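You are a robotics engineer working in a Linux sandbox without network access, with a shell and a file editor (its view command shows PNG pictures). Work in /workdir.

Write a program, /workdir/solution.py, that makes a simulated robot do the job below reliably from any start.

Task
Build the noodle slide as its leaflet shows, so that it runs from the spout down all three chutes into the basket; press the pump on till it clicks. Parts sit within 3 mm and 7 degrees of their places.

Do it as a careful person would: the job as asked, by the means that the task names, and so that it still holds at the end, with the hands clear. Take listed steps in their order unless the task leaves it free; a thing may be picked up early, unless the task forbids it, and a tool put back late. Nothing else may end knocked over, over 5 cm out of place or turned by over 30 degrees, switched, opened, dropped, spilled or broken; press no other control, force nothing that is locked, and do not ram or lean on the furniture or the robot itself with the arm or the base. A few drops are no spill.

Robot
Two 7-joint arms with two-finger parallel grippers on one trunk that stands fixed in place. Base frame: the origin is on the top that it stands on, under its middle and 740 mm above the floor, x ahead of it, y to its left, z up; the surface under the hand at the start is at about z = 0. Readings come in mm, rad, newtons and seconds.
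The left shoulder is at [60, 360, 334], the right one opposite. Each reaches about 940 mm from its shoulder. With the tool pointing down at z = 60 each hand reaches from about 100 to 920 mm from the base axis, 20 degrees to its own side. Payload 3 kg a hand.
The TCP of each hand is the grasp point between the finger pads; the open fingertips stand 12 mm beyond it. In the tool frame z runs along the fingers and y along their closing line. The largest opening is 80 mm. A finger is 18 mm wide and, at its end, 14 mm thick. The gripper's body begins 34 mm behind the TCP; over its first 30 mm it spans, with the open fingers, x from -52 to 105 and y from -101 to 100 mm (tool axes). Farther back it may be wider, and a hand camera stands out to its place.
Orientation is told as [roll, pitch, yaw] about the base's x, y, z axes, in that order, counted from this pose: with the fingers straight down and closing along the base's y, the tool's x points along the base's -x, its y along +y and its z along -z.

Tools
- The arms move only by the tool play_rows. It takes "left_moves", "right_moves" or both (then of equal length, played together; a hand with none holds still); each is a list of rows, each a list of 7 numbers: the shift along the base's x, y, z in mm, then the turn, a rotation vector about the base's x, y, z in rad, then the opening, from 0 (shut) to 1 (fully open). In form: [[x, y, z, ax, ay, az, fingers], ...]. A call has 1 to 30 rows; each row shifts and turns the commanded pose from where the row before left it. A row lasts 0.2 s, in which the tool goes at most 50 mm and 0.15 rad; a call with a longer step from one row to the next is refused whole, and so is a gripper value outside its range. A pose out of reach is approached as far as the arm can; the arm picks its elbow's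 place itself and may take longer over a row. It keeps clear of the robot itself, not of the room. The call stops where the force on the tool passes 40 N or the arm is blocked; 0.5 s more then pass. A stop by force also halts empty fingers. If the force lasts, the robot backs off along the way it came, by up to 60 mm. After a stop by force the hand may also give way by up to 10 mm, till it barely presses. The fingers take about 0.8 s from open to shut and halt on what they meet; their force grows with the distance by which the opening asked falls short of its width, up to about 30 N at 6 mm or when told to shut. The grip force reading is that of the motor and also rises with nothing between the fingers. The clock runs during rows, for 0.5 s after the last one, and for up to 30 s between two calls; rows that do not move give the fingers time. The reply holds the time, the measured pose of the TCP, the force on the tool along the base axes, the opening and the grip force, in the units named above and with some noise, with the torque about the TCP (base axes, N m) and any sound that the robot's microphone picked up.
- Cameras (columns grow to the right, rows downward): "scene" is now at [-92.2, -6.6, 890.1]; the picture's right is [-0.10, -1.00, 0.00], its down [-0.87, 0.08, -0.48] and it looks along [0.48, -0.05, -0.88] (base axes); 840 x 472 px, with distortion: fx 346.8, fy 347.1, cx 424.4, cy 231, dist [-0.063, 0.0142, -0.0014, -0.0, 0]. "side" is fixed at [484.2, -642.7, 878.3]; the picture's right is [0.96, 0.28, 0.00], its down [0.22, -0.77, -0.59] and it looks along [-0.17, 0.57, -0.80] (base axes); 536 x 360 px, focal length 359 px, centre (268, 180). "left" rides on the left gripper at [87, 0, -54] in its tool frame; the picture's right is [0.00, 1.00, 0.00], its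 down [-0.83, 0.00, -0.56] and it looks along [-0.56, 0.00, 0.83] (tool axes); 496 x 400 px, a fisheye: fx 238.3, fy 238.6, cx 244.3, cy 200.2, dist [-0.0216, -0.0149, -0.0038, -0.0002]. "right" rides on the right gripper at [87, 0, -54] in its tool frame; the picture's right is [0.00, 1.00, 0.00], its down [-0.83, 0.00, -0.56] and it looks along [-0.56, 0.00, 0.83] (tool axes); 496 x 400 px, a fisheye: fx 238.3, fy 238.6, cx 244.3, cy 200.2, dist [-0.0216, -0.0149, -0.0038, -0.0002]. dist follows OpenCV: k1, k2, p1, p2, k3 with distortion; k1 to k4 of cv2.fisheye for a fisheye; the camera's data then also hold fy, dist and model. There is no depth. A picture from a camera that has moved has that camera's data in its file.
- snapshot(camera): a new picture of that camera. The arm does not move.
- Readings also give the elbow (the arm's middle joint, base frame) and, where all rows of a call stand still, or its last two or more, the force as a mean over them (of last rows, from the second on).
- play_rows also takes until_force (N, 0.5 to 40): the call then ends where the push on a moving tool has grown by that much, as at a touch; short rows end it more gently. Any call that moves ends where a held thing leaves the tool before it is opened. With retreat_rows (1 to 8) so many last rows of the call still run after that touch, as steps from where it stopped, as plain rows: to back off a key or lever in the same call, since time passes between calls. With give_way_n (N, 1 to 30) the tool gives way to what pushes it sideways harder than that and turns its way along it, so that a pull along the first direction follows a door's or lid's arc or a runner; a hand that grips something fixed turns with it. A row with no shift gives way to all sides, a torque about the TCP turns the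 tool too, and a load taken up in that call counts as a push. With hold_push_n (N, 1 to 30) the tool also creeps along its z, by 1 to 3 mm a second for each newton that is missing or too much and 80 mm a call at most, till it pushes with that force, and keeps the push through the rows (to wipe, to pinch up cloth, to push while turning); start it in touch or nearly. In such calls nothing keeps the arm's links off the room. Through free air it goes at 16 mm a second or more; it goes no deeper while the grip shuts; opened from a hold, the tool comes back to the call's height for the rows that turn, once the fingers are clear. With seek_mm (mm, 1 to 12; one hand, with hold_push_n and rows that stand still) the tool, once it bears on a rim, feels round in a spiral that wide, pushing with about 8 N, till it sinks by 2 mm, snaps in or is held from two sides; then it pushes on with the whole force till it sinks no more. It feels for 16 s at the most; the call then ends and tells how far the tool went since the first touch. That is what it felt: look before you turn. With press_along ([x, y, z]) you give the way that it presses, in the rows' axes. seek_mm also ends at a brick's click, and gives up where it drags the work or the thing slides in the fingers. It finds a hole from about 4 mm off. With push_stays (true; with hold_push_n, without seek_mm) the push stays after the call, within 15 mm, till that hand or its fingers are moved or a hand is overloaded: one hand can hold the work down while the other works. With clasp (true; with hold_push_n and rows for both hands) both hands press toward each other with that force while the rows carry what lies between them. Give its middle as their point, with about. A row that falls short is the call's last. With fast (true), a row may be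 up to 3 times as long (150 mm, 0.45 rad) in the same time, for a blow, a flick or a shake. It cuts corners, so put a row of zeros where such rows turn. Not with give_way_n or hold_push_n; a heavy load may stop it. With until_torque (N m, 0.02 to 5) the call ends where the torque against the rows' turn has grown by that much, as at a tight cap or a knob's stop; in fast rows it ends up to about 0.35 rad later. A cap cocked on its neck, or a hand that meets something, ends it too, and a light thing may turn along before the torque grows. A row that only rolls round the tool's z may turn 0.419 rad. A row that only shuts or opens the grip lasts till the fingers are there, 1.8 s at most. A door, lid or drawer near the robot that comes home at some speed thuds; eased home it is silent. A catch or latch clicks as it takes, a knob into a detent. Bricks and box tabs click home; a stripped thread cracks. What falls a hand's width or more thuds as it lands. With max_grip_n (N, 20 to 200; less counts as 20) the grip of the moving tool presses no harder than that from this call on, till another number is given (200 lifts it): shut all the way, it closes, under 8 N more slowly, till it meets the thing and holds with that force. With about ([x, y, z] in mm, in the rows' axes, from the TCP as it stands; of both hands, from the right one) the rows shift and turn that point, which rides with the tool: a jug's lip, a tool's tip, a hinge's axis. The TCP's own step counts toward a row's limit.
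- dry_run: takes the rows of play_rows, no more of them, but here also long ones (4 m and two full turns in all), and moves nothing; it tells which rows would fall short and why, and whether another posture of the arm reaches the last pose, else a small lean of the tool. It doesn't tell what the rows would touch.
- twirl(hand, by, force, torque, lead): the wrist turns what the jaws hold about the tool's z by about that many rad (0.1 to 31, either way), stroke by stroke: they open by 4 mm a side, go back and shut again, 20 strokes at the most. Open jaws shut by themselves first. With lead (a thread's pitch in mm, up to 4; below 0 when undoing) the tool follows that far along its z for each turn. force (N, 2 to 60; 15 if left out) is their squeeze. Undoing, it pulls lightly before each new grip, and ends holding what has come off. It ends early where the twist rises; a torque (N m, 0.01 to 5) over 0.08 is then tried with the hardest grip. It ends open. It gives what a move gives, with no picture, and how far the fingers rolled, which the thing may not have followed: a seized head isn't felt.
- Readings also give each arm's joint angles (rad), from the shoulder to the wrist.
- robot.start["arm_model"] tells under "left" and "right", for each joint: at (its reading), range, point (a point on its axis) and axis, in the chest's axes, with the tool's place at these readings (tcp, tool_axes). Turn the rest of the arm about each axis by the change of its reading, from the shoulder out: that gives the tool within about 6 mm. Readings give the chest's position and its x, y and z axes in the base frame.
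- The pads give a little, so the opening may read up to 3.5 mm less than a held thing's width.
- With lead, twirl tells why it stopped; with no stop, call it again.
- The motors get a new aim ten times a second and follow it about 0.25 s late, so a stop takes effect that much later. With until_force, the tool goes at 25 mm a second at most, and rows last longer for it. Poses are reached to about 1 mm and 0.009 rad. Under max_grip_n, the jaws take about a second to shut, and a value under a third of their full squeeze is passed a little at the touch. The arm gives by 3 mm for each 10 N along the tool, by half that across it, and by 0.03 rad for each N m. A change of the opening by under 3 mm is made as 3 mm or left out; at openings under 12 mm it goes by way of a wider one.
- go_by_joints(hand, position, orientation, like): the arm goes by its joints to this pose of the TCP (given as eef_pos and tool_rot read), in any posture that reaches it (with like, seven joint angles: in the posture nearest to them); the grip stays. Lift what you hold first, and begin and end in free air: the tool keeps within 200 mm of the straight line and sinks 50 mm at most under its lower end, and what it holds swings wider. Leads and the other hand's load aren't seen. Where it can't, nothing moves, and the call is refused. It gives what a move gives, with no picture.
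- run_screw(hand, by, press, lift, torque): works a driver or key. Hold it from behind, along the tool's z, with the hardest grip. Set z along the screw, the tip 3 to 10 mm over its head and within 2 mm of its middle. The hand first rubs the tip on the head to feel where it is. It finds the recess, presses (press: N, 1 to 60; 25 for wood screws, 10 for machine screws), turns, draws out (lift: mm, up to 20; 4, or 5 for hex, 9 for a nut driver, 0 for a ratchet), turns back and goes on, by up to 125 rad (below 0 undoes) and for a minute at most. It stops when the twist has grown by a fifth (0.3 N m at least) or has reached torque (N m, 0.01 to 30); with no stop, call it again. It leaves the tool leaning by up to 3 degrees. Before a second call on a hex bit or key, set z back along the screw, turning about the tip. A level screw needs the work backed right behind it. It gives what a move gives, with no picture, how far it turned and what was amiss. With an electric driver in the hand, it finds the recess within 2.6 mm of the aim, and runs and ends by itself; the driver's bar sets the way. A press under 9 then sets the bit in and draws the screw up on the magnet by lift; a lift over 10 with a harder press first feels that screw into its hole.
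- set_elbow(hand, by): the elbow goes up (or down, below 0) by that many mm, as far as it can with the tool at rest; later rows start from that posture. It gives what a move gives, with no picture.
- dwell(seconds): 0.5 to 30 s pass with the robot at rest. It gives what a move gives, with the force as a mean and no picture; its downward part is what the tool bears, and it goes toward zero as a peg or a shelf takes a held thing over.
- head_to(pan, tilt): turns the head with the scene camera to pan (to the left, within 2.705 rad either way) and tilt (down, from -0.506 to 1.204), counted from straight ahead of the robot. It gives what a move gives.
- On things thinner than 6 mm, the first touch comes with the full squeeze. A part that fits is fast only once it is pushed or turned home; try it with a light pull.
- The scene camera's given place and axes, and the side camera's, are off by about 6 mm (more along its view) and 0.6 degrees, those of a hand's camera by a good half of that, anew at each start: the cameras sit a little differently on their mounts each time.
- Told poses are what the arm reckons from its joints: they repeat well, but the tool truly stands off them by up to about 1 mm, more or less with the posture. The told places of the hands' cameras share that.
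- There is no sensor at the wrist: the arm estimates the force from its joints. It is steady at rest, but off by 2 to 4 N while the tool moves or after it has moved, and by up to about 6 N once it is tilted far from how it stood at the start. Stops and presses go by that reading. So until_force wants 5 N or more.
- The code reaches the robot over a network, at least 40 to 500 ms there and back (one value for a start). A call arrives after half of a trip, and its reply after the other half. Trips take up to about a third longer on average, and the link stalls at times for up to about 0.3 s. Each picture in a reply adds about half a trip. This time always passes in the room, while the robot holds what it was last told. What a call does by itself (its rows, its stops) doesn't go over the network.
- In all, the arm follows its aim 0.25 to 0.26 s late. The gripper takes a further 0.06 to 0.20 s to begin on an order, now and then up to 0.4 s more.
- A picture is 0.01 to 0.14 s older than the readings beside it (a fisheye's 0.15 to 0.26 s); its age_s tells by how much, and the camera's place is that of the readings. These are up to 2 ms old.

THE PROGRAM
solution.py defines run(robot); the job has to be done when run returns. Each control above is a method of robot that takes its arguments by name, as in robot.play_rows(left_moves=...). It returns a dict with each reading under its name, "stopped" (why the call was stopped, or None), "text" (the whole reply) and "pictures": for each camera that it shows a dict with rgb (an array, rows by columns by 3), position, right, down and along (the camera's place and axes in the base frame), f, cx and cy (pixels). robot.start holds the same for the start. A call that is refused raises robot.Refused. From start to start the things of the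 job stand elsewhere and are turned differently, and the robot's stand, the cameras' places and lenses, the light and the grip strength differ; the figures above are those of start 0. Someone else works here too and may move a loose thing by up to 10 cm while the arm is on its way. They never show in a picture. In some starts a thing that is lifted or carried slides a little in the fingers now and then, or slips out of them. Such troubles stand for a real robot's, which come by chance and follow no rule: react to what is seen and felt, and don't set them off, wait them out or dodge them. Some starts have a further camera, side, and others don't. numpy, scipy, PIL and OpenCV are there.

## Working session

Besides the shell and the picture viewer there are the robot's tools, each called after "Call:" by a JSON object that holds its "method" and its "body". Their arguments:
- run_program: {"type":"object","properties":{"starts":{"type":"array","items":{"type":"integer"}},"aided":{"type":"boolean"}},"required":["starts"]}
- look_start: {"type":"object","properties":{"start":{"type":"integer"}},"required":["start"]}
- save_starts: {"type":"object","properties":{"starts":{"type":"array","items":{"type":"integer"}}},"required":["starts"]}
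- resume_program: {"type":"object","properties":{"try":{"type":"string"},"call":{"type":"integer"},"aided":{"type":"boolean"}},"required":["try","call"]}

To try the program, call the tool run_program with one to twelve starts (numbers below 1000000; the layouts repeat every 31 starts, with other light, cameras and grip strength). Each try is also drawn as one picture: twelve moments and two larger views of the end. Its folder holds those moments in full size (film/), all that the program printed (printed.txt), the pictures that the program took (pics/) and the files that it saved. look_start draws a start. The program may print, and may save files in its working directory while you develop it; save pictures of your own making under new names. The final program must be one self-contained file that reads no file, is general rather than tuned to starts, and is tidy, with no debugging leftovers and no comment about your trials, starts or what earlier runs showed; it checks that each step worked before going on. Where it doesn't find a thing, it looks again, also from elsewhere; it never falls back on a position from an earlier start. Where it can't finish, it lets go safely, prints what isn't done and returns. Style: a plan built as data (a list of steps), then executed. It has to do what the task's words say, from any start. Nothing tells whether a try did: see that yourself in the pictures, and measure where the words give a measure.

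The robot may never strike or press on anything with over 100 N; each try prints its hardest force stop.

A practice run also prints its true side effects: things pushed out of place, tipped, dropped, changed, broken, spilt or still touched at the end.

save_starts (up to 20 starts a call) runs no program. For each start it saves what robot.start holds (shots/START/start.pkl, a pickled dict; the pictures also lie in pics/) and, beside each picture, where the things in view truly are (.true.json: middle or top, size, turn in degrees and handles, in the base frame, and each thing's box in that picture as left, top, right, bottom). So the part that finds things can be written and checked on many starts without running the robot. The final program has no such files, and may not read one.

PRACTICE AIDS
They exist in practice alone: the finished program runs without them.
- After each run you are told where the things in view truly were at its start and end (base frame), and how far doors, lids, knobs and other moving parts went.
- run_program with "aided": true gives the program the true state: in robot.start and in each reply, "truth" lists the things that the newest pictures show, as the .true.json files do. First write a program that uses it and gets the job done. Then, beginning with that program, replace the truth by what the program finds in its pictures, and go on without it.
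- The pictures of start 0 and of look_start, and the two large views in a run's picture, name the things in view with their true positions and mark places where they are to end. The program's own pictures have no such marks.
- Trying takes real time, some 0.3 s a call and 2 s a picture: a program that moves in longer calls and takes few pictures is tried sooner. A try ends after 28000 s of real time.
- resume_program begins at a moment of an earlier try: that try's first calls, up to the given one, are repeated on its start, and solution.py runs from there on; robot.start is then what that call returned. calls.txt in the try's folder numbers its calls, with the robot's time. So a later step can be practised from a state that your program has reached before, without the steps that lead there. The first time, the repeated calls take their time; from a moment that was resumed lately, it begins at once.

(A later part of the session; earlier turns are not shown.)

```bash
cd /workdir && cat src/b_tkinds.py src/c_arm.py
```

```text
@dataclass(eq=False)
class Grip:
    """A way to take a part: the pads' middle on the origin of the pose, closing along its y."""
    pose: np.ndarray
    width: float
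    pitches: tuple          # degrees by which the hand may lean about the closing line
    cost: float = 0.0
    all_round: bool = True  # it may be turned about the part's axis


@dataclass(eq=False)
class Kind:
    name: str
    colour: str             # what it is looked for by
    mesh: Mesh
    attitudes: tuple = ((0, 0),)    # (roll, pitch) in degrees, in which it can come to rest
    grips: tuple = ()
    rivals: tuple = ()      # moves of it that leave it looking much the same
    count: int = 1
    round_body: bool = False
    top: float = 0.0        # height of the face under its peg
    band: float = 200.0     # it is looked for up to this height


POSTS = {"black post": ("dark", -108.1, 70.0), "red post": ("red", -30.0, 8.0),
         "first green post": ("green", 37.4, -70.0), "second green post": ("green", 90.0, 17.4),
         "third green post": ("green", 2.4, 70.0)}
POST_TOP, BASIN_FLOOR, RING = 36.0, 4.0, (-76.0, -62.0)
CHUTE_AXIS = shift(0, 0, 41.5) @ turn(Y, 5)
TUMBLED = tuple((0, pitch) for pitch in (0, 23, 45, 65, 90, 112))
STEEP, SIDEWAYS = (0, 15, 30), (60, 75, 90, 105, 120, 135, 150, 180)


def cylinder(radius, low, high, sides=24):
    return lathe([(0, low), (radius, low), (radius, high), (0, high)], sides)


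def basin_mesh():
    sheets = [("blue", tray(120, 95, [(0, 0), (13.8, 0), (15, 33), (12.5, 33), (11.3, BASIN_FLOOR)]))]
    for colour, x, y in POSTS.values():
        sheets += [(colour, cylinder(15.1, 0, POST_TOP) + [x, y, 0]), (colour, peg(POST_TOP) + [x, y, 0])]
    around = np.radians(np.arange(-90, 271, 30))
    tube = np.column_stack([32.2 + 2.3 * np.cos(around), 11 + 2.3 * np.sin(around)])
    return Mesh(*sheets, ("white", lathe(tube) + [*RING, 0]), spacing=3.5)


def leaflet_mesh():
    section = np.array([[0, -97, 5], [0, -95, 4], [0, 56, 265], [0, 54, 266], [0, -97, 5]], float)
    core = np.tile(section[:4].mean(axis=0), (5, 1))
    return Mesh(("white", np.stack([core - X * 210, section - X * 210, section + X * 210, core + X * 210])), spacing=7)


def chute_mesh():
    end_plate = lathe([(0, -87.4), (19.5, -87.4), (19.5, -85), (0, -85)], 12, (-90, 90))
    return Mesh(("green", apply(CHUTE_AXIS, trough(-87.4, 87.6, 20.1, 16.9))),
                ("green", apply(CHUTE_AXIS @ turn(Y, 90), end_plate)),
                ("green", cylinder(12.8, 0, 22.5)), spacing=3)


def spout_mesh():
    nozzle = lathe([(0, 12), (5.8, 12), (5.8, 29), (3, 32.5), (0, 32.5)], 12) + [43, 0, 0]
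    return Mesh(("yellow", cylinder(14, 0, 35.6)), ("yellow", nozzle),
                ("yellow", apply(shift(0, 0, 27.5) @ turn(Y, 90), cylinder(6, 10, 43, 12))))


def dish_mesh():
    bowl = lathe([(0, 0), (13.3, 0), (13.3, 17), (26.8, 32.5), (26.8, 33.8), (24.8, 33.8), (21, 29)])
    return Mesh(("red", bowl), ("any", lathe([(21, 29), (0, 29)])))


def basket_mesh():
    profile = [(0, 0), (28.3, 0), (38.6, 46.5), (40.6, 47), (40.6, 49.5), (37.4, 49.5), (26.5, 2), (0, 2)]
    return Mesh(("straw", lathe(profile, 32)), spacing=3)


def pegged_kind(name, colour, peg_colour, radius, height, low_grip, **more):
    grips = (Grip(shift(0, 0, height - 10), 2 * radius, STEEP), Grip(shift(0, 0, low_grip), 2 * radius, SIDEWAYS))
    end_for_end = shift(0, 0, height) @ turn(X, 180)
    return Kind(name, colour, Mesh((colour, cylinder(radius, 0, height)), (peg_colour, peg(height))), grips=grips,
                rivals=(end_for_end,), round_body=True, top=height, **more)


BASIN = Kind("basin", "blue", basin_mesh(), rivals=(turn(Z, 180),))
LEAFLET = Kind("leaflet", "white", leaflet_mesh(), band=50.0,
               rivals=tuple(shift(x, 0, 0) for x in range(-190, 191, 20)))
POST = {colour: pegged_kind("post", colour, colour, 15.1, POST_TOP, 0) for colour in ("dark", "red", "green")}
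JOINT = pegged_kind("joint", "green", "pale", 14.8, 42.0, 11, attitudes=TUMBLED, count=6)
PUMP = pegged_kind("pump", "dark", "dark", 20.0, 45.0, 12, attitudes=TUMBLED)
RISER = pegged_kind("riser", "white", "white", 12.0, 140.0, 80)
DISH = Kind("dish", "red", dish_mesh(), ((0, 0), (0, 30), (0, 69), (0, 180)), round_body=True,
            grips=(Grip(shift(0, 0, 33), 53.6, (0, 15, 30)), Grip(shift(0, 0, 5.5), 26.6, (75, 90, 105, 120, 150, 180))))
BASKET = Kind("basket", "straw", basket_mesh(), ((0, 0), (0, 13), (0, 76)), round_body=True,
              grips=(Grip(shift(0, 36, 39) @ turn(X, -12.5), 6.0, (0, 15, 30, 45)),))
SPOUT = Kind("spout", "yellow", spout_mesh(),
             ((0, 0), (0, 22), (0, -22), (25, 0), (-25, 0), (90, 10), (-90, 10), (180, 0)),
             grips=(Grip(shift(0, 0, 26), 28.0, STEEP), Grip(shift(0, 0, 9), 28.0, SIDEWAYS)))
CHUTE = Kind("chute", "green", chute_mesh(),
             ((0, 0), (0, 12), (0, -14), (0, -24), (22, 0), (-22, 0), (80, 0), (-80, 0), (180, -5)),
             grips=(*(Grip(CHUTE_AXIS @ shift(x, 0, -1), 40.0, (0, 15, 30), abs(x) / 20, all_round=False)
                      for x in (0, -20, 20, -40, 40)),
                    Grip(shift(0, 0, 8) @ turn(Z, 90), 25.6, SIDEWAYS, all_round=False)),
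             rivals=(turn(Z, 180), CHUTE_AXIS @ turn(Z, 180) @ inv(CHUTE_AXIS)), count=3)
PARTS = (BASKET, DISH, PUMP, SPOUT, CHUTE, JOINT, RISER)


# ---------------------------------------------------------------------------
# The robot's own shape and kinematics
# ---------------------------------------------------------------------------

MAX_OPENING = 80.0
CAMERA_ON_TOOL = frame(Y, [-0.56, 0.0, 0.83], [87.0, 0.0, -54.0])

# Boxes in the tool frame, as (lowest corner, highest corner).
PALM_BOXES = np.array([
    [[-20, -101, -60], [20, 101, -34]],
    [[-30, -102, -110], [30, 102, -52]],
    [[-52, -19, -83], [-28, 19, -44]],
    [[-46, -46, -250], [46, 46, -105]],
    [[-32, -92, -162], [32, 100, -105]],
    [[28, -7, -98], [84, 7, -66]],
    [[75, -15, -82], [112, 15, -46]],
], float)
CAMERA_BOXES = [5, 6]
FINGER_BOXES = np.array([
    [[-9, 0, -7], [9, 14.5, 12]],
    [[-10, 3, -17], [10, 21, -7]],
    [[-10.5, 4, -35], [10.5, 26.5, -17]],
], float)
PAD_MIDDLE = 3.0


def hand_boxes(opening):
    one = FINGER_BOXES + Y * opening / 2
    other = one.copy()
    other[:, :, 1] = -one[:, ::-1, 1]
    return np.concatenate([PALM_BOXES, one, other])


def box_corners(boxes):
    return np.concatenate([list(itertools.product(*box.T)) for box in boxes])


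@functools.cache
def hand_skin(opening):
    """Points on the hand's faces."""
    points = []
    for low, high in hand_boxes(opening):
        grid = np.array(list(itertools.product(*(np.linspace(a, b, int((b - a) / 8) + 2) for a, b in zip(low, high)))))
        points.append(grid[((grid == low) | (grid == high)).any(axis=1)])
    return np.concatenate(points)


def box_gap(points, boxes, far, radii=0.0):
    """The least gap between points (or balls) and boxes, up to far."""
    if np.isscalar(radii):
        points = points[((points > boxes.min(axis=(0, 1)) - far) & (points < boxes.max(axis=(0, 1)) + far)).all(axis=1)]
    outside = np.maximum(np.maximum(boxes[:, :1] - points, points - boxes[:, 1:]), 0)
    return (np.sqrt(np.einsum("bpk,bpk->bp", outside, outside)) - radii).min(initial=far)


class Arm:
    """Kinematics of one arm, for many postures at once, and balls that enclose its links."""

    def __init__(self, start, side):
        model = start["arm_model"][side]
        chest = shift(start["chest position"])
        chest[:3, :3] = np.transpose(start["chest axes"])
        self.at = np.array(model["at"])
        self.low, self.high = np.transpose(model["range"])
        self.points = apply(chest, model["point"])
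        self.axes = unit(np.array(model["axis"]) @ chest[:3, :3].T)
        self.tool = chest @ frame(model["tool_axes"][0], model["tool_axes"][2], model["tcp"])
        self.shoulder = self.points[1]
        self.sense = np.sign(self.axes[0, 2])
        self.twists = np.zeros((7, 4, 4))
        self.twists[:, :3, :3] = np.cross(np.eye(3), self.axes[:, None])
        self.twists[:, :3, 3] = np.cross(self.points, self.axes)
        self._enclose_links()

    def _enclose_links(self):
        _, shoulder, bend, elbow, wrist, _, flange = self.points
        _, pitch2, _, pitch4, roll5, pitch6, _ = self.axes
        upper = unit(bend - shoulder)
        fore = roll5 * np.sign(roll5 @ (wrist - elbow))
        along = self.tool[:3, 2]
        balls = [(0, shoulder - Z * d, 62) for d in (280, 220, 160, 100)]
        balls += [(0, shoulder - pitch2 * d, 60) for d in (20, 75)]
        balls += [(1, shoulder + pitch2 * d, 60) for d in (20, 75)]
        balls += [(1, shoulder + upper * d, 60) for d in (110, 170)]
        balls += [(2, bend - upper * d, 57) for d in (90, 40)]
        balls += [(2, elbow + pitch4 * d, 55) for d in (15, 60)]
        balls += [(3, elbow - pitch4 * d, 55) for d in (15, 60)]
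        balls += [(3, wrist - fore * d, 58) for d in (330, 280)]
        balls += [(4, wrist - fore * a + pitch6 * b, r) for a, b, r in
                  ((220, 0, 60), (175, 45, 50), (120, 80, 36), (70, 88, 36), (0, 45, 58), (0, 78, 54))]
        balls += [(5, wrist, 52), (5, flange - along * 100, 52), (5, flange - along * 140, 52)]
        balls += [(6, flange - along * 40, 48)]
        self.ball_link = np.array([b[0] for b in balls])
        self.ball_centre = np.array([[*b[1], 1.0] for b in balls])
        self.ball_radius = np.array([b[2] for b in balls], float)

    def links(self, q):
        """How each link has moved since the model's readings: (postures, 7, 4, 4)."""
        angle = (np.atleast_2d(q) - self.at)[:, :, None, None]
        moved = np.eye(4) + np.sin(angle) * self.twists + (1 - np.cos(angle)) * (self.twists @ self.twists)
        for i in range(1, 7):
            moved[:, i] = moved[:, i - 1] @ moved[:, i]
        return moved

    def tools(self, q):
        return self.links(q)[:, 6] @ self.tool

    def balls(self, q):
        return (self.links(q)[:, self.ball_link, :3] @ self.ball_centre[:, :, None])[..., 0]

    def solve(self, q, goals, rounds):
        """Least joint motion from q towards tool poses; also tells which were reached."""
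        q = np.array(np.atleast_2d(q), float)
        lever = 250.0
        for k in range(rounds + 1):
            moved = self.links(q)
            tool = moved[:, 6] @ self.tool
            twist = Rotation.from_matrix(goals[..., :3, :3] @ tool[:, :3, :3].transpose(0, 2, 1)).as_rotvec()
            error = np.hstack([(goals[..., :3, 3] - tool[:, :3, 3]) / lever, twist])
            size = np.linalg.norm(error, axis=1, keepdims=True)
            if k == rounds or size.max() < 1e-3:
                break
            axes = (moved[:, :, :3, :3] @ self.axes[:, :, None])[..., 0]
            points = (moved[:, :, :3, :3] @ self.points[:, :, None])[..., 0] + moved[:, :, :3, 3]
            J = np.concatenate([np.cross(axes, tool[:, None, :3, 3] - points) / lever, axes], axis=2)
            error *= np.minimum(1, 0.5 / (size + 1e-9))
            for _ in range(2):
                normal = J.transpose(0, 2, 1) @ J + 2e-3 * np.eye(6)
                step = (J @ np.linalg.solve(normal, error[:, :, None]))[..., 0]
                pinned = ((q >= self.high) & (step > 0)) | ((q <= self.low) & (step < 0))
                if not pinned.any():
                    break
                J = J * ~pinned[:, :, None]
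            q = np.clip(q + step, self.low, self.high)
        return q, size[:, 0] < 5e-3

    def follow(self, q, poses):
        """The postures in which the arm goes through the poses, or None where it can't."""
        postures = []
        for pose in poses:
            (q,), (reached,) = self.solve(q, pose, 5)
            if not reached or self.slack(q) < 0.03:
                return None
            postures.append(q)
        return np.array(postures)

    def postures(self, goals, swings=(0.0, -0.6, 0.6, -1.2, 1.2)):
        """Postures with the elbow swung to either side: (goals, swings, 7), and which reach."""
        goals = np.repeat(np.reshape(goals, (-1, 4, 4)), len(swings), axis=0)
        swing = np.resize(swings, len(goals))
        flange = goals[:, :3, 3] - 200 * goals[:, :3, 2] - self.shoulder
        bearing = np.arctan2(flange[:, 1], flange[:, 0])
        far = np.clip((np.hypot(flange[:, 0], flange[:, 1]) - 300) / 450, 0, 1)
        yaw = np.arctan2(-goals[:, 1, 0] - goals[:, 0, 1], goals[:, 1, 1] - goals[:, 0, 0])
        middle = (self.low[6] + self.high[6]) / 2
        roll = middle + wrap(self.sense * (bearing - yaw) - middle, 2 * np.pi)
        seeds = np.column_stack([self.sense * bearing + 0.9 * swing, 0.2 + 0.6 * far + 0.3 * np.abs(swing),
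                                 -swing, 2.6 - 1.3 * far, 0.7 * swing, np.full(len(goals), 1.0), roll])
        q, reached = self.solve(np.clip(seeds, self.low, self.high), goals, 30)
        return q.reshape(-1, len(swings), 7), reached.reshape(-1, len(swings))

    def slack(self, q):
        """How far the tightest joint is from its end, in rad."""
        return np.minimum(q - self.low, self.high - q).min(axis=-1)
```

```bash
cd /workdir && cat src/d_colours.py src/d_views.py src/e_fit.py src/f_find.py
```

```text
# ---------------------------------------------------------------------------
# Pictures
# ---------------------------------------------------------------------------

def ramp(value, low, high):
    return np.clip((value - low) / (high - low), 0, 1)


def colour_maps(rgb):
    """How well each pixel fits each colour. The wooden top in the picture sets the white balance."""
    r, g, b = np.moveaxis(np.log(cv2.GaussianBlur(rgb, (0, 0), 0.6) + 8), -1, 0)
    red, blue = r - g, b - g
    wood = (red > 0.08) & (red < 0.5) & (blue < -0.22) & (blue > -0.55)
    light = g - np.median(g[g > 3])
    if wood.mean() > 0.05:
        red = red - np.clip(np.median(red[wood]) - 0.235, -0.08, 0.08)
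        blue = blue - np.clip(np.median(blue[wood]) + 0.35, -0.08, 0.08)
        light = g - np.median(g[wood])
    cool, orange = blue - red, red + 0.3 * blue
    green = ramp(red + 0.5 * blue, -0.08, -0.18) * ramp(red, 0.13, 0.05) * ramp(blue, -0.1, -0.25)
    neutral = ramp(cool, 0.2, 0.05) * (1 - green)
    scarlet = ramp(red, 0.42, 0.6)
    ringed = ndimage.binary_fill_holes(cv2.dilate(np.uint8(red > 0.42), np.ones((3, 3))))
    return {"green": green,
            "pale": green * ramp(red, -0.25, -0.1),
            "blue": ramp(cool, 0.05, 0.35) * ramp(blue, -0.05, 0.08),
            "red": np.maximum(scarlet, cv2.erode(np.float32(ringed), np.ones((5, 5)))),
            "yellow": ramp(blue, -0.55, -0.75) * ramp(orange, 0.04, -0.02) * ramp(red, 0.05, 0.12),
            "straw": ramp(blue, -0.42, -0.52) * ramp(orange, -0.02, 0.03) * ramp(red, 0.5, 0.42),
            "dark": neutral * ramp(cool, -0.45, -0.3) * ramp(light, 0.2, -0.15),
            "white": neutral * ramp(cool, -0.52, -0.32) * ramp(light, -0.3, 0.0),
            "any": np.zeros_like(red)}


def sample(image, pixels):
    """The image's values at fractional pixels, of any array shape."""
    flat = np.asarray(pixels, np.float32).reshape(-1, 2)
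    width = 4096
    padded = np.resize(flat, (len(flat) // width + 1, width, 2)) if len(flat) > width else flat[None]
    values = cv2.remap(image, padded, None, cv2.INTER_LINEAR, borderMode=cv2.BORDER_REPLICATE)
    return values.reshape(-1, *image.shape[2:])[:len(flat)].reshape(pixels.shape[:-1] + image.shape[2:])


def box_depth(eye, rays, boxes):
    """How far unit rays go till they meet one of the boxes."""
    depth = np.full(len(rays), np.inf)
    for box in boxes:
        reach = (box - eye)[:, None] / (rays + 1e-9)
        enter, leave = reach.min(axis=0).max(axis=1), reach.max(axis=0).min(axis=1)
        depth = np.where((enter < leave) & (enter > 0), np.minimum(depth, enter), depth)
    return depth


def ball_depth(eye, rays, centres, radii):
    """How far unit rays go till they meet one of the balls."""
    offsets = centres - eye
    along = rays @ offsets.T
    inside = radii ** 2 - np.sum(offsets ** 2, axis=1) + along ** 2
    met = (inside > 0) & (along > 0)
    return np.where(met, along - np.sqrt(np.abs(inside)), np.inf).min(axis=1, initial=np.inf)


class View:
    """A picture, where it was taken from, and what the robot itself hides in it."""

    def __init__(self, picture, mount, hands, balls):
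        self.rgb = np.asarray(picture["rgb"], np.float32)
        self.told = frame(picture["right"], picture["along"], picture["position"])
        self.mount, self.hands, self.balls = mount, hands, balls
        self.focal = np.array([picture["f"], picture.get("fy", picture["f"])])
        self.centre = np.array([picture["cx"], picture["cy"]])
        self.fisheye = picture.get("model") == "fisheye"
        self.distortion = np.array(picture.get("dist", np.zeros(5)), float)
        self.colours = colour_maps(self.rgb)
        self._robot_depth = None

    @property
    def pose(self):
        return self.told @ self.mount

    @property
    def eye(self):
        return place_of(self.pose)

    def pixels(self, points):
        pose = self.pose
        x, y, z = np.moveaxis((points - place_of(pose)) @ pose[:3, :3], -1, 0)
        k = self.distortion
        if self.fisheye:
            r = np.hypot(x, y) + 1e-9
            t = np.arctan2(r, z)
            t2 = np.minimum(t * t, 1.7)
            scale = t * (1 + t2 * (k[0] + t2 * (k[1] + t2 * (k[2] + t2 * k[3])))) / r
            u, v = x * scale, y * scale
        else:
            a, b = x / np.maximum(z, 1.0), y / np.maximum(z, 1.0)
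            r2 = np.minimum(a * a + b * b, 4.0)
            scale = 1 + r2 * (k[0] + r2 * (k[1] + r2 * k[4]))
            u = a * scale + 2 * k[2] * a * b + k[3] * (r2 + 2 * a * a)
            v = b * scale + 2 * k[3] * a * b + k[2] * (r2 + 2 * b * b)
        return np.stack([u, v], axis=-1) * self.focal + self.centre

    def rays(self, pixels):
        """Unit rays through pixels, in the base frame."""
        matrix = np.array([[self.focal[0], 0, self.centre[0]], [0, self.focal[1], self.centre[1]], [0, 0, 1]])
        undistort = cv2.fisheye.undistortPoints if self.fisheye else cv2.undistortPoints
        flat = undistort(np.asarray(pixels, float).reshape(-1, 1, 2), matrix, self.distortion)[:, 0]
        return unit(np.column_stack([flat, np.ones(len(flat))])) @ self.pose[:3, :3].T

    def _depth_of_robot(self):
        height, width = self.rgb.shape[:2]
        grid = np.stack(np.meshgrid(np.arange(0, width, 3), np.arange(0, height, 3)), axis=-1)
        rays = self.rays(grid)
        depth = ball_depth(self.eye, rays, self.balls[:, :3], self.balls[:, 3])
        for tool, boxes in self.hands:
            depth = np.minimum(depth, box_depth(apply(inv(tool), self.eye), rays @ tool[:3, :3], boxes))
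        depth = np.minimum(depth, 1e5).reshape(grid.shape[:2]).astype(np.float32)
        if self.fisheye:
            depth[np.linalg.norm(grid - self.centre, axis=-1) > 1.0 * self.focal[0]] = 0
        depth[[0, -1]] = depth[:, [0, -1]] = 0
        return cv2.erode(depth, np.ones((3, 3)))

    def shows(self, points, pixels):
        """Which points are in the picture and not behind the robot."""
        if self._robot_depth is None:
            self._robot_depth = self._depth_of_robot()
        cell = np.clip(np.round(pixels / 3).astype(int), 0, np.array(self._robot_depth.shape[::-1]) - 1)
        return np.linalg.norm(points - self.eye, axis=-1) < self._robot_depth[cell[..., 1], cell[..., 0]]


# ---------------------------------------------------------------------------
# Fitting a shape's edges to pictures
# ---------------------------------------------------------------------------

CONVINCING = 0.16     # the least likeness at which a thing counts as seen
DEBUG = False


@dataclass(eq=False)
class Thing:
    kind: "Kind"
    pose: np.ndarray
    seated: bool = False

    @property
    def middle(self):
        return apply(self.pose, self.kind.mesh.middle)

    @property
    def skin(self):
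        return apply(self.pose, self.kind.mesh.skin)


def hidden_by(things, eye, points):
    """Which points lie behind one of the things."""
    distance = np.linalg.norm(points - eye, axis=1)
    rays = (points - eye) / distance[:, None]
    hidden = np.zeros(len(points), bool)
    for thing in things:
        offset, radius = thing.middle - eye, thing.kind.mesh.radius
        along = rays @ offset
        near = (offset @ offset - along ** 2 < radius ** 2) & (along - radius < distance) & ~hidden
        if near.any():
            depth = thing.kind.mesh.depth(apply(inv(thing.pose), eye), rays[near] @ thing.pose[:3, :3])
            hidden[near] = depth < distance[near] - 2.0
    return hidden


@dataclass
class Edges:
    """A thing's visible edge samples in one view, and where the picture has edges near them."""
    points: np.ndarray
    across: np.ndarray      # px that a sample moves across its edge for a shift of 1 mm
    length: np.ndarray      # px of edge that it stands for
    offset: np.ndarray      # px to the edge in the picture
    merit: np.ndarray


def match_edges(view, thing, others, reach):
    """Looks up to reach px to both sides of each visible edge sample."""
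    mesh, pose, eye = thing.kind.mesh, thing.pose, view.eye
    own_eye = apply(inv(pose), eye)
    facing = np.einsum("nkj,nj->nk", mesh.edge_faces, mesh.edge_points - own_eye) < 0
    outline = facing[:, 0] != facing[:, 1]
    index = np.flatnonzero(outline | (facing[:, 0] & mesh.edge_sharp))
    points = apply(pose, mesh.edge_points[index])
    index = index[view.shows(points, view.pixels(points))]
    stride = len(index) // 600 + 1
    index = index[::stride]
    distance = np.linalg.norm(mesh.edge_points[index] - own_eye, axis=1)
    rays = (mesh.edge_points[index] - own_eye) / distance[:, None]
    across = np.cross(rays, mesh.edge_spans[index])
    length = np.linalg.norm(across, axis=1) * stride * view.focal[0] / distance
    across = unit(across) * np.sign(np.sum(across * mesh.edge_faces[index].sum(axis=1), axis=1))[:, None]
    points = apply(pose, mesh.edge_points[index])
    keep = (mesh.depth(own_eye, unit(rays + across * 1e-4)) > distance - 1.5) & ~hidden_by(others, eye, points)
    if keep.sum() < 8:
        return None
    index, points, distance, length = index[keep], points[keep], distance[keep], length[keep]
    across = across[keep] @ pose[:3, :3].T
    middle = view.pixels(points)
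    stroke = view.pixels(points + across * (distance / view.focal[0])[:, None]) - middle
    steps = np.arange(-round(2 * reach) - 5, round(2 * reach) + 6) / 2
    line = middle[:, None] + stroke[:, None] * steps[:, None]
    rgb, match = sample(view.rgb, line), np.zeros(line.shape[:2])
    for colour in np.unique(mesh.edge_colours[index]):
        own = mesh.edge_colours[index] == colour
        match[own] = sample(view.colours[COLOURS[colour]], line[own])
    slope = np.linalg.norm(rgb[:, 5:-3] - rgb[:, 3:-5], axis=2)
    contrast = slope / (rgb[:, 4:-4].mean(axis=2) + 40)
    drop = (match[:, :-8] + match[:, 2:-6] - match[:, 6:-2] - match[:, 8:]) / 2
    merit = contrast / (contrast + 0.15) * (0.6 + 0.6 * drop * outline[index, None])
    peak = (slope[:, 1:-1] >= slope[:, :-2]) & (slope[:, 1:-1] > slope[:, 2:])
    merit = merit[:, 1:-1] * peak
    steps = steps[5:-5]
    best = np.argmax(merit * (1 - 0.5 * (steps / reach) ** 2), axis=1)
    row = np.arange(len(best))
    before, at, after = (slope[row, best + k] for k in range(3))
    offset = steps[best] + np.clip(0.25 * (after - before) / (2 * at - before - after + 1e-6), -0.3, 0.3)
    return Edges(points, across * (view.focal[0] / distance)[:, None], length, offset, merit[row, best])


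def stiffness(pose, about, sigmas):
    """Weights that tie a pose to a guess: three sigmas in mm, three in degrees, along the axes of about."""
    lever = np.cross(np.eye(3), place_of(about) - place_of(pose))
    rows = np.block([[np.eye(3), -lever], [np.zeros((3, 3)), np.eye(3)]])
    rows = np.kron(np.eye(2), about[:3, :3].T) @ rows
    rows /= (np.array(sigmas) * np.repeat([1, np.pi / 180], 3))[:, None]
    return rows.T @ rows


def fit(things, views, others=(), reaches=(4, 3, 2, 2), ties=None, mounts=()):
    """Moves the things (and the camera mounts that are given) till their edges meet those in the views.

    ties maps a thing to a pose that is guessed for it and the stiffness of that guess."""
    size = 6 * (len(things) + len(mounts))
    for reach in reaches:
        rows, offsets, weights = [np.zeros((0, size))], [np.zeros(0)], [np.zeros(0)]
        for (i, thing), view in itertools.product(enumerate(things), views):
            edges = match_edges(view, thing, [t for t in (*things, *others) if t is not thing], reach)
            if edges is None:
                continue
            J = np.zeros((len(edges.points), size))
            J[:, 6 * i:6 * i + 6] = np.hstack([edges.across, np.cross(edges.points - place_of(thing.pose), edges.across)])
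            for k, mount in enumerate(mounts, len(things)):
                if mount is view.mount:
                    axes = view.pose[:3, :3]
                    J[:, 6 * k:6 * k + 6] = -np.hstack([edges.across @ axes, np.cross(edges.points - view.eye, edges.across) @ axes])
            rows.append(J)
            offsets.append(edges.offset)
            weights.append(edges.merit * edges.length / max(1.0, edges.length.sum() / 250))
        J, offset, weight = np.concatenate(rows), np.concatenate(offsets), np.concatenate(weights)
        tied = np.diag(np.resize([0.05] * 3 + [20.0] * 3, size))
        pull = np.zeros(size)
        guesses = [(thing.pose, *(ties or {}).get(thing, (thing.pose, np.zeros((6, 6))))) for thing in things]
        guesses += [(mount, np.eye(4), stiffness(mount, mount, [3] * 3 + [0.4] * 3)) for mount in mounts]
        for k, (now, guess, stiff) in enumerate(guesses):
            tied[6 * k:6 * k + 6, 6 * k:6 * k + 6] += stiff
            pull[6 * k:6 * k + 6] = stiff @ step_between(now, guess)
        step = np.zeros(size)
        for tolerance in (0.7 * reach, 0.4 * reach, 0.25 * reach):
            w = weight / (1 + ((offset - J @ step) / tolerance) ** 2)
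            step = np.linalg.solve(J.T @ (J * w[:, None]) + tied, J.T @ (w * offset) + pull)
        for k, thing in enumerate(things):
            thing.pose = nudged(thing.pose, step[6 * k:6 * k + 6])
        for k, mount in enumerate(mounts, len(things)):
            mount[:] = mount @ nudged(np.eye(4), step[6 * k:6 * k + 6])


def edge_support(thing, views, others=()):
    """How well the pictures bear out the thing's edges, from 0 to about 0.7."""
    found = [e for e in (match_edges(v, thing, others, 2) for v in views) if e is not None]
    if not found:
        return 0.0
    return (sum(np.sum(e.length * e.merit / (1 + (e.offset / 0.7) ** 2)) for e in found)
            / sum(e.length.sum() for e in found))


# ---------------------------------------------------------------------------
# Finding things: colour proposes poses, edges decide
# ---------------------------------------------------------------------------

def colour_vote(views, colour, points):
    """The share of the views in which each point has the colour."""
    total, count = np.zeros(len(points)), np.full(len(points), 0.3)
    for view in views:
        pixels = view.pixels(points)
        shown = view.shows(points, pixels)
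        total += sample(view.colours[colour], pixels) * shown
        count += shown
    return total / count


@functools.cache
def templates(kind):
    """The kind at rest in many ways: the cell size, and for each way a pose, cells on it and cells beside it."""
    mesh, found = kind.mesh, []
    cell = max(5.0, mesh.radius / 20)
    for roll, pitch in kind.attitudes:
        turns = 1 if kind.round_body and pitch % 180 == 0 else 16 if mesh.radius < 60 else 36
        for yaw in np.arange(turns) * 360 / turns:
            pose = turn(Z, yaw) @ turn(Y, pitch) @ turn(X, roll) @ shift(-mesh.middle)
            pose = shift(0, 0, BASIN_FLOOR - apply(pose, mesh.corners)[:, 2].min()) @ pose
            skin = apply(pose, mesh.skin)
            on = np.unique(np.round(skin[skin[:, 2] < kind.band] / cell).astype(int), axis=0)
            half = np.abs(on[:, :2]).max() + 3
            footprint = np.zeros((2 * half + 1,) * 2, bool)
            footprint[on[:, 0] + half, on[:, 1] + half] = True
            away = ndimage.distance_transform_edt(~ndimage.binary_fill_holes(footprint))
            ring = np.argwhere((away > 0.9) & (away < 2.3)) - half
            spread = np.arange(120)
            beside = np.column_stack([ring[spread * len(ring) // 120], on[spread * 7919 % len(on), 2]])
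            found.append((pose, on[spread * len(on) // 120], beside))
    return cell, *(np.array(column) for column in zip(*found))


@functools.cache
def peg_mesh(kind):
    return Mesh(("any", peg(kind.top)), spacing=1.5)


def nearest_views(views, point, count):
    seen = [v for v in views if v.shows(point, v.pixels(point))]
    return sorted(seen, key=lambda v: np.linalg.norm(v.eye - point) / v.focal[0])[:count]


def likeness(thing, views, others):
    """How well edges and colours bear out the thing; 0 where it is not in view."""
    mesh, fills = thing.kind.mesh, []
    for colour, patch in mesh.patches.items():
        own = patch[::len(patch) // 60 + 1]
        points = apply(thing.pose, own)
        total = count = 0.0
        for view in views:
            pixels, eye = view.pixels(points), apply(inv(thing.pose), view.eye)
            shown = view.shows(points, pixels) & ~hidden_by(others, view.eye, points)
            shown &= mesh.depth(eye, unit(own - eye)) > np.linalg.norm(own - eye, axis=1) - 12
            total += sample(view.colours[colour], pixels)[shown].sum()
            count += shown.sum()
        if colour == thing.kind.colour:
            main = ramp(total / (count + 1), 0.1, 0.5)
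        if count > 5 and colour != "any":
            fills.append(ramp(total / count, -0.3, 0.4))
    return edge_support(thing, views, others) * main * np.mean(fills or 0)


def overlaps(thing, others):
    """Whether much of the thing would lie in one of the others."""
    points = thing.skin[::3]
    return any(np.mean(cKDTree(other.skin).query(points, distance_upper_bound=5)[0] < 5) > 0.3
               for other in others if np.linalg.norm(other.middle - thing.middle) < other.kind.mesh.radius + 30)


def upright_tie(thing, z, give):
    """Ties a thing to standing straight at a height, within so many mm."""
    guess = upright(*place_of(thing.pose)[:2], z, yaw_of(thing.pose))
    return {thing: (guess, stiffness(thing.pose, guess, [100, 100, give, 0.05, 0.05, 100]))}


def best_fit(kind, guesses, views, others, reaches):
    """The guessed pose that fits best once it is refined, as (likeness, thing)."""
    tried = []
    for pose in guesses:
        thing = Thing(kind, pose)
        fit([thing], views, others, reaches, None if kind in PARTS else upright_tie(thing, 0, 0.05))
        tried.append((likeness(thing, views, others), thing))
    return max(tried, key=lambda entry: entry[0])


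def settle_peg(thing, views, others):
    """Turns a round part about its axis to where its square peg fits the views best."""
    alone = Kind("peg", thing.kind.colour, peg_mesh(thing.kind))
    angles = np.arange(0, 90, 5)
    support = [edge_support(Thing(alone, thing.pose @ turn(Z, a)), views, [thing, *others]) for a in angles]
    smooth = ndimage.gaussian_filter1d(support, 0.8, mode="wrap")
    thing.pose = thing.pose @ turn(Z, wrap(angles[smooth.argmax()], 90))
    return smooth


def find(kind, views, known, low, high, wanted):
    """Up to so many things of a kind, other than the known ones, between two corners on the table."""
    cell, poses, on, beside = templates(kind)
    margin = np.abs(beside[..., :2]).max()
    xs, ys = (np.arange(a - margin * cell, b + (margin + 1) * cell, cell) for a, b in zip(low, high))
    grid = np.stack(np.meshgrid(xs, ys, np.arange(on[..., 2].max() + 1) * cell, indexing="ij"), axis=-1)
    coarse = grid[1::3, 1::3, ::2]
    rough = colour_vote(views, kind.colour, coarse.reshape(-1, 3)).reshape(coarse.shape[:3])
    likely = cv2.resize(np.uint8(ndimage.maximum_filter(rough.max(axis=2), 3) > 0.2), grid.shape[1::-1]) > 0
    vote = np.zeros(grid.shape[:3], np.float32)
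    vote[likely] = colour_vote(views, kind.colour, grid[likely].reshape(-1, 3)).reshape(-1, grid.shape[2])
    for thing in known:
        cells = np.round((thing.skin - grid[0, 0, 0]) / cell).astype(int)
        vote[tuple(cells[((cells >= 0) & (cells < vote.shape)).all(axis=1)].T)] = -1
    vote[ndimage.minimum_filter(vote, 3) < 0] = 0
    spots = np.argwhere(vote.max(axis=2)[margin:-margin, margin:-margin] > (0.4 if kind in PARTS else -1)) + margin
    strides = np.array(vote.strides) // vote.itemsize
    index, flat = (spots @ strides[:2])[:, None], vote.ravel()
    scores = np.array([flat[index + a].mean(axis=1) - flat[index + b].mean(axis=1)
                       for a, b in zip(on @ strides, beside @ strides)])
    places = grid[spots[:, 0], spots[:, 1], 0]
    found = []
    for _ in range(wanted + 5):
        if scores.max(initial=0) < 0.12 or sum(score > 1.5 * CONVINCING for score, _ in found) == wanted:
            break
        near = np.linalg.norm(places - places[scores.max(axis=0).argmax()], axis=1) < 12 + kind.mesh.radius / 5
        local = np.where(near, scores, 0)
        guesses = [shift(places[local[k].argmax()]) @ poses[k] for k in np.argsort(-local.max(axis=1))[:14]]
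        scores[:, near] = 0
        close = nearest_views(views, apply(guesses[0], kind.mesh.middle), 7)
        others = known + [thing for _, thing in found]
        _, thing = best_fit(kind, guesses, close, others, (1.4 * cell, cell, 3))
        rivals = [thing.pose @ rival for rival in (np.eye(4), *kind.rivals)]
        score, thing = best_fit(kind, rivals, close, others, (cell, 4, 3, 2, 2))
        DEBUG and print('   ',kind.name,round(local.max(),2),round(score,2),thing.middle.round(),len(close))
        if score > CONVINCING and not overlaps(thing, others):
            found.append((score, thing))
            scores[:, cKDTree(thing.skin[:, :2]).query(places[:, :2])[0] < 8] = 0
    return [thing for _, thing in sorted(found, key=lambda entry: -entry[0])[:wanted]]
```

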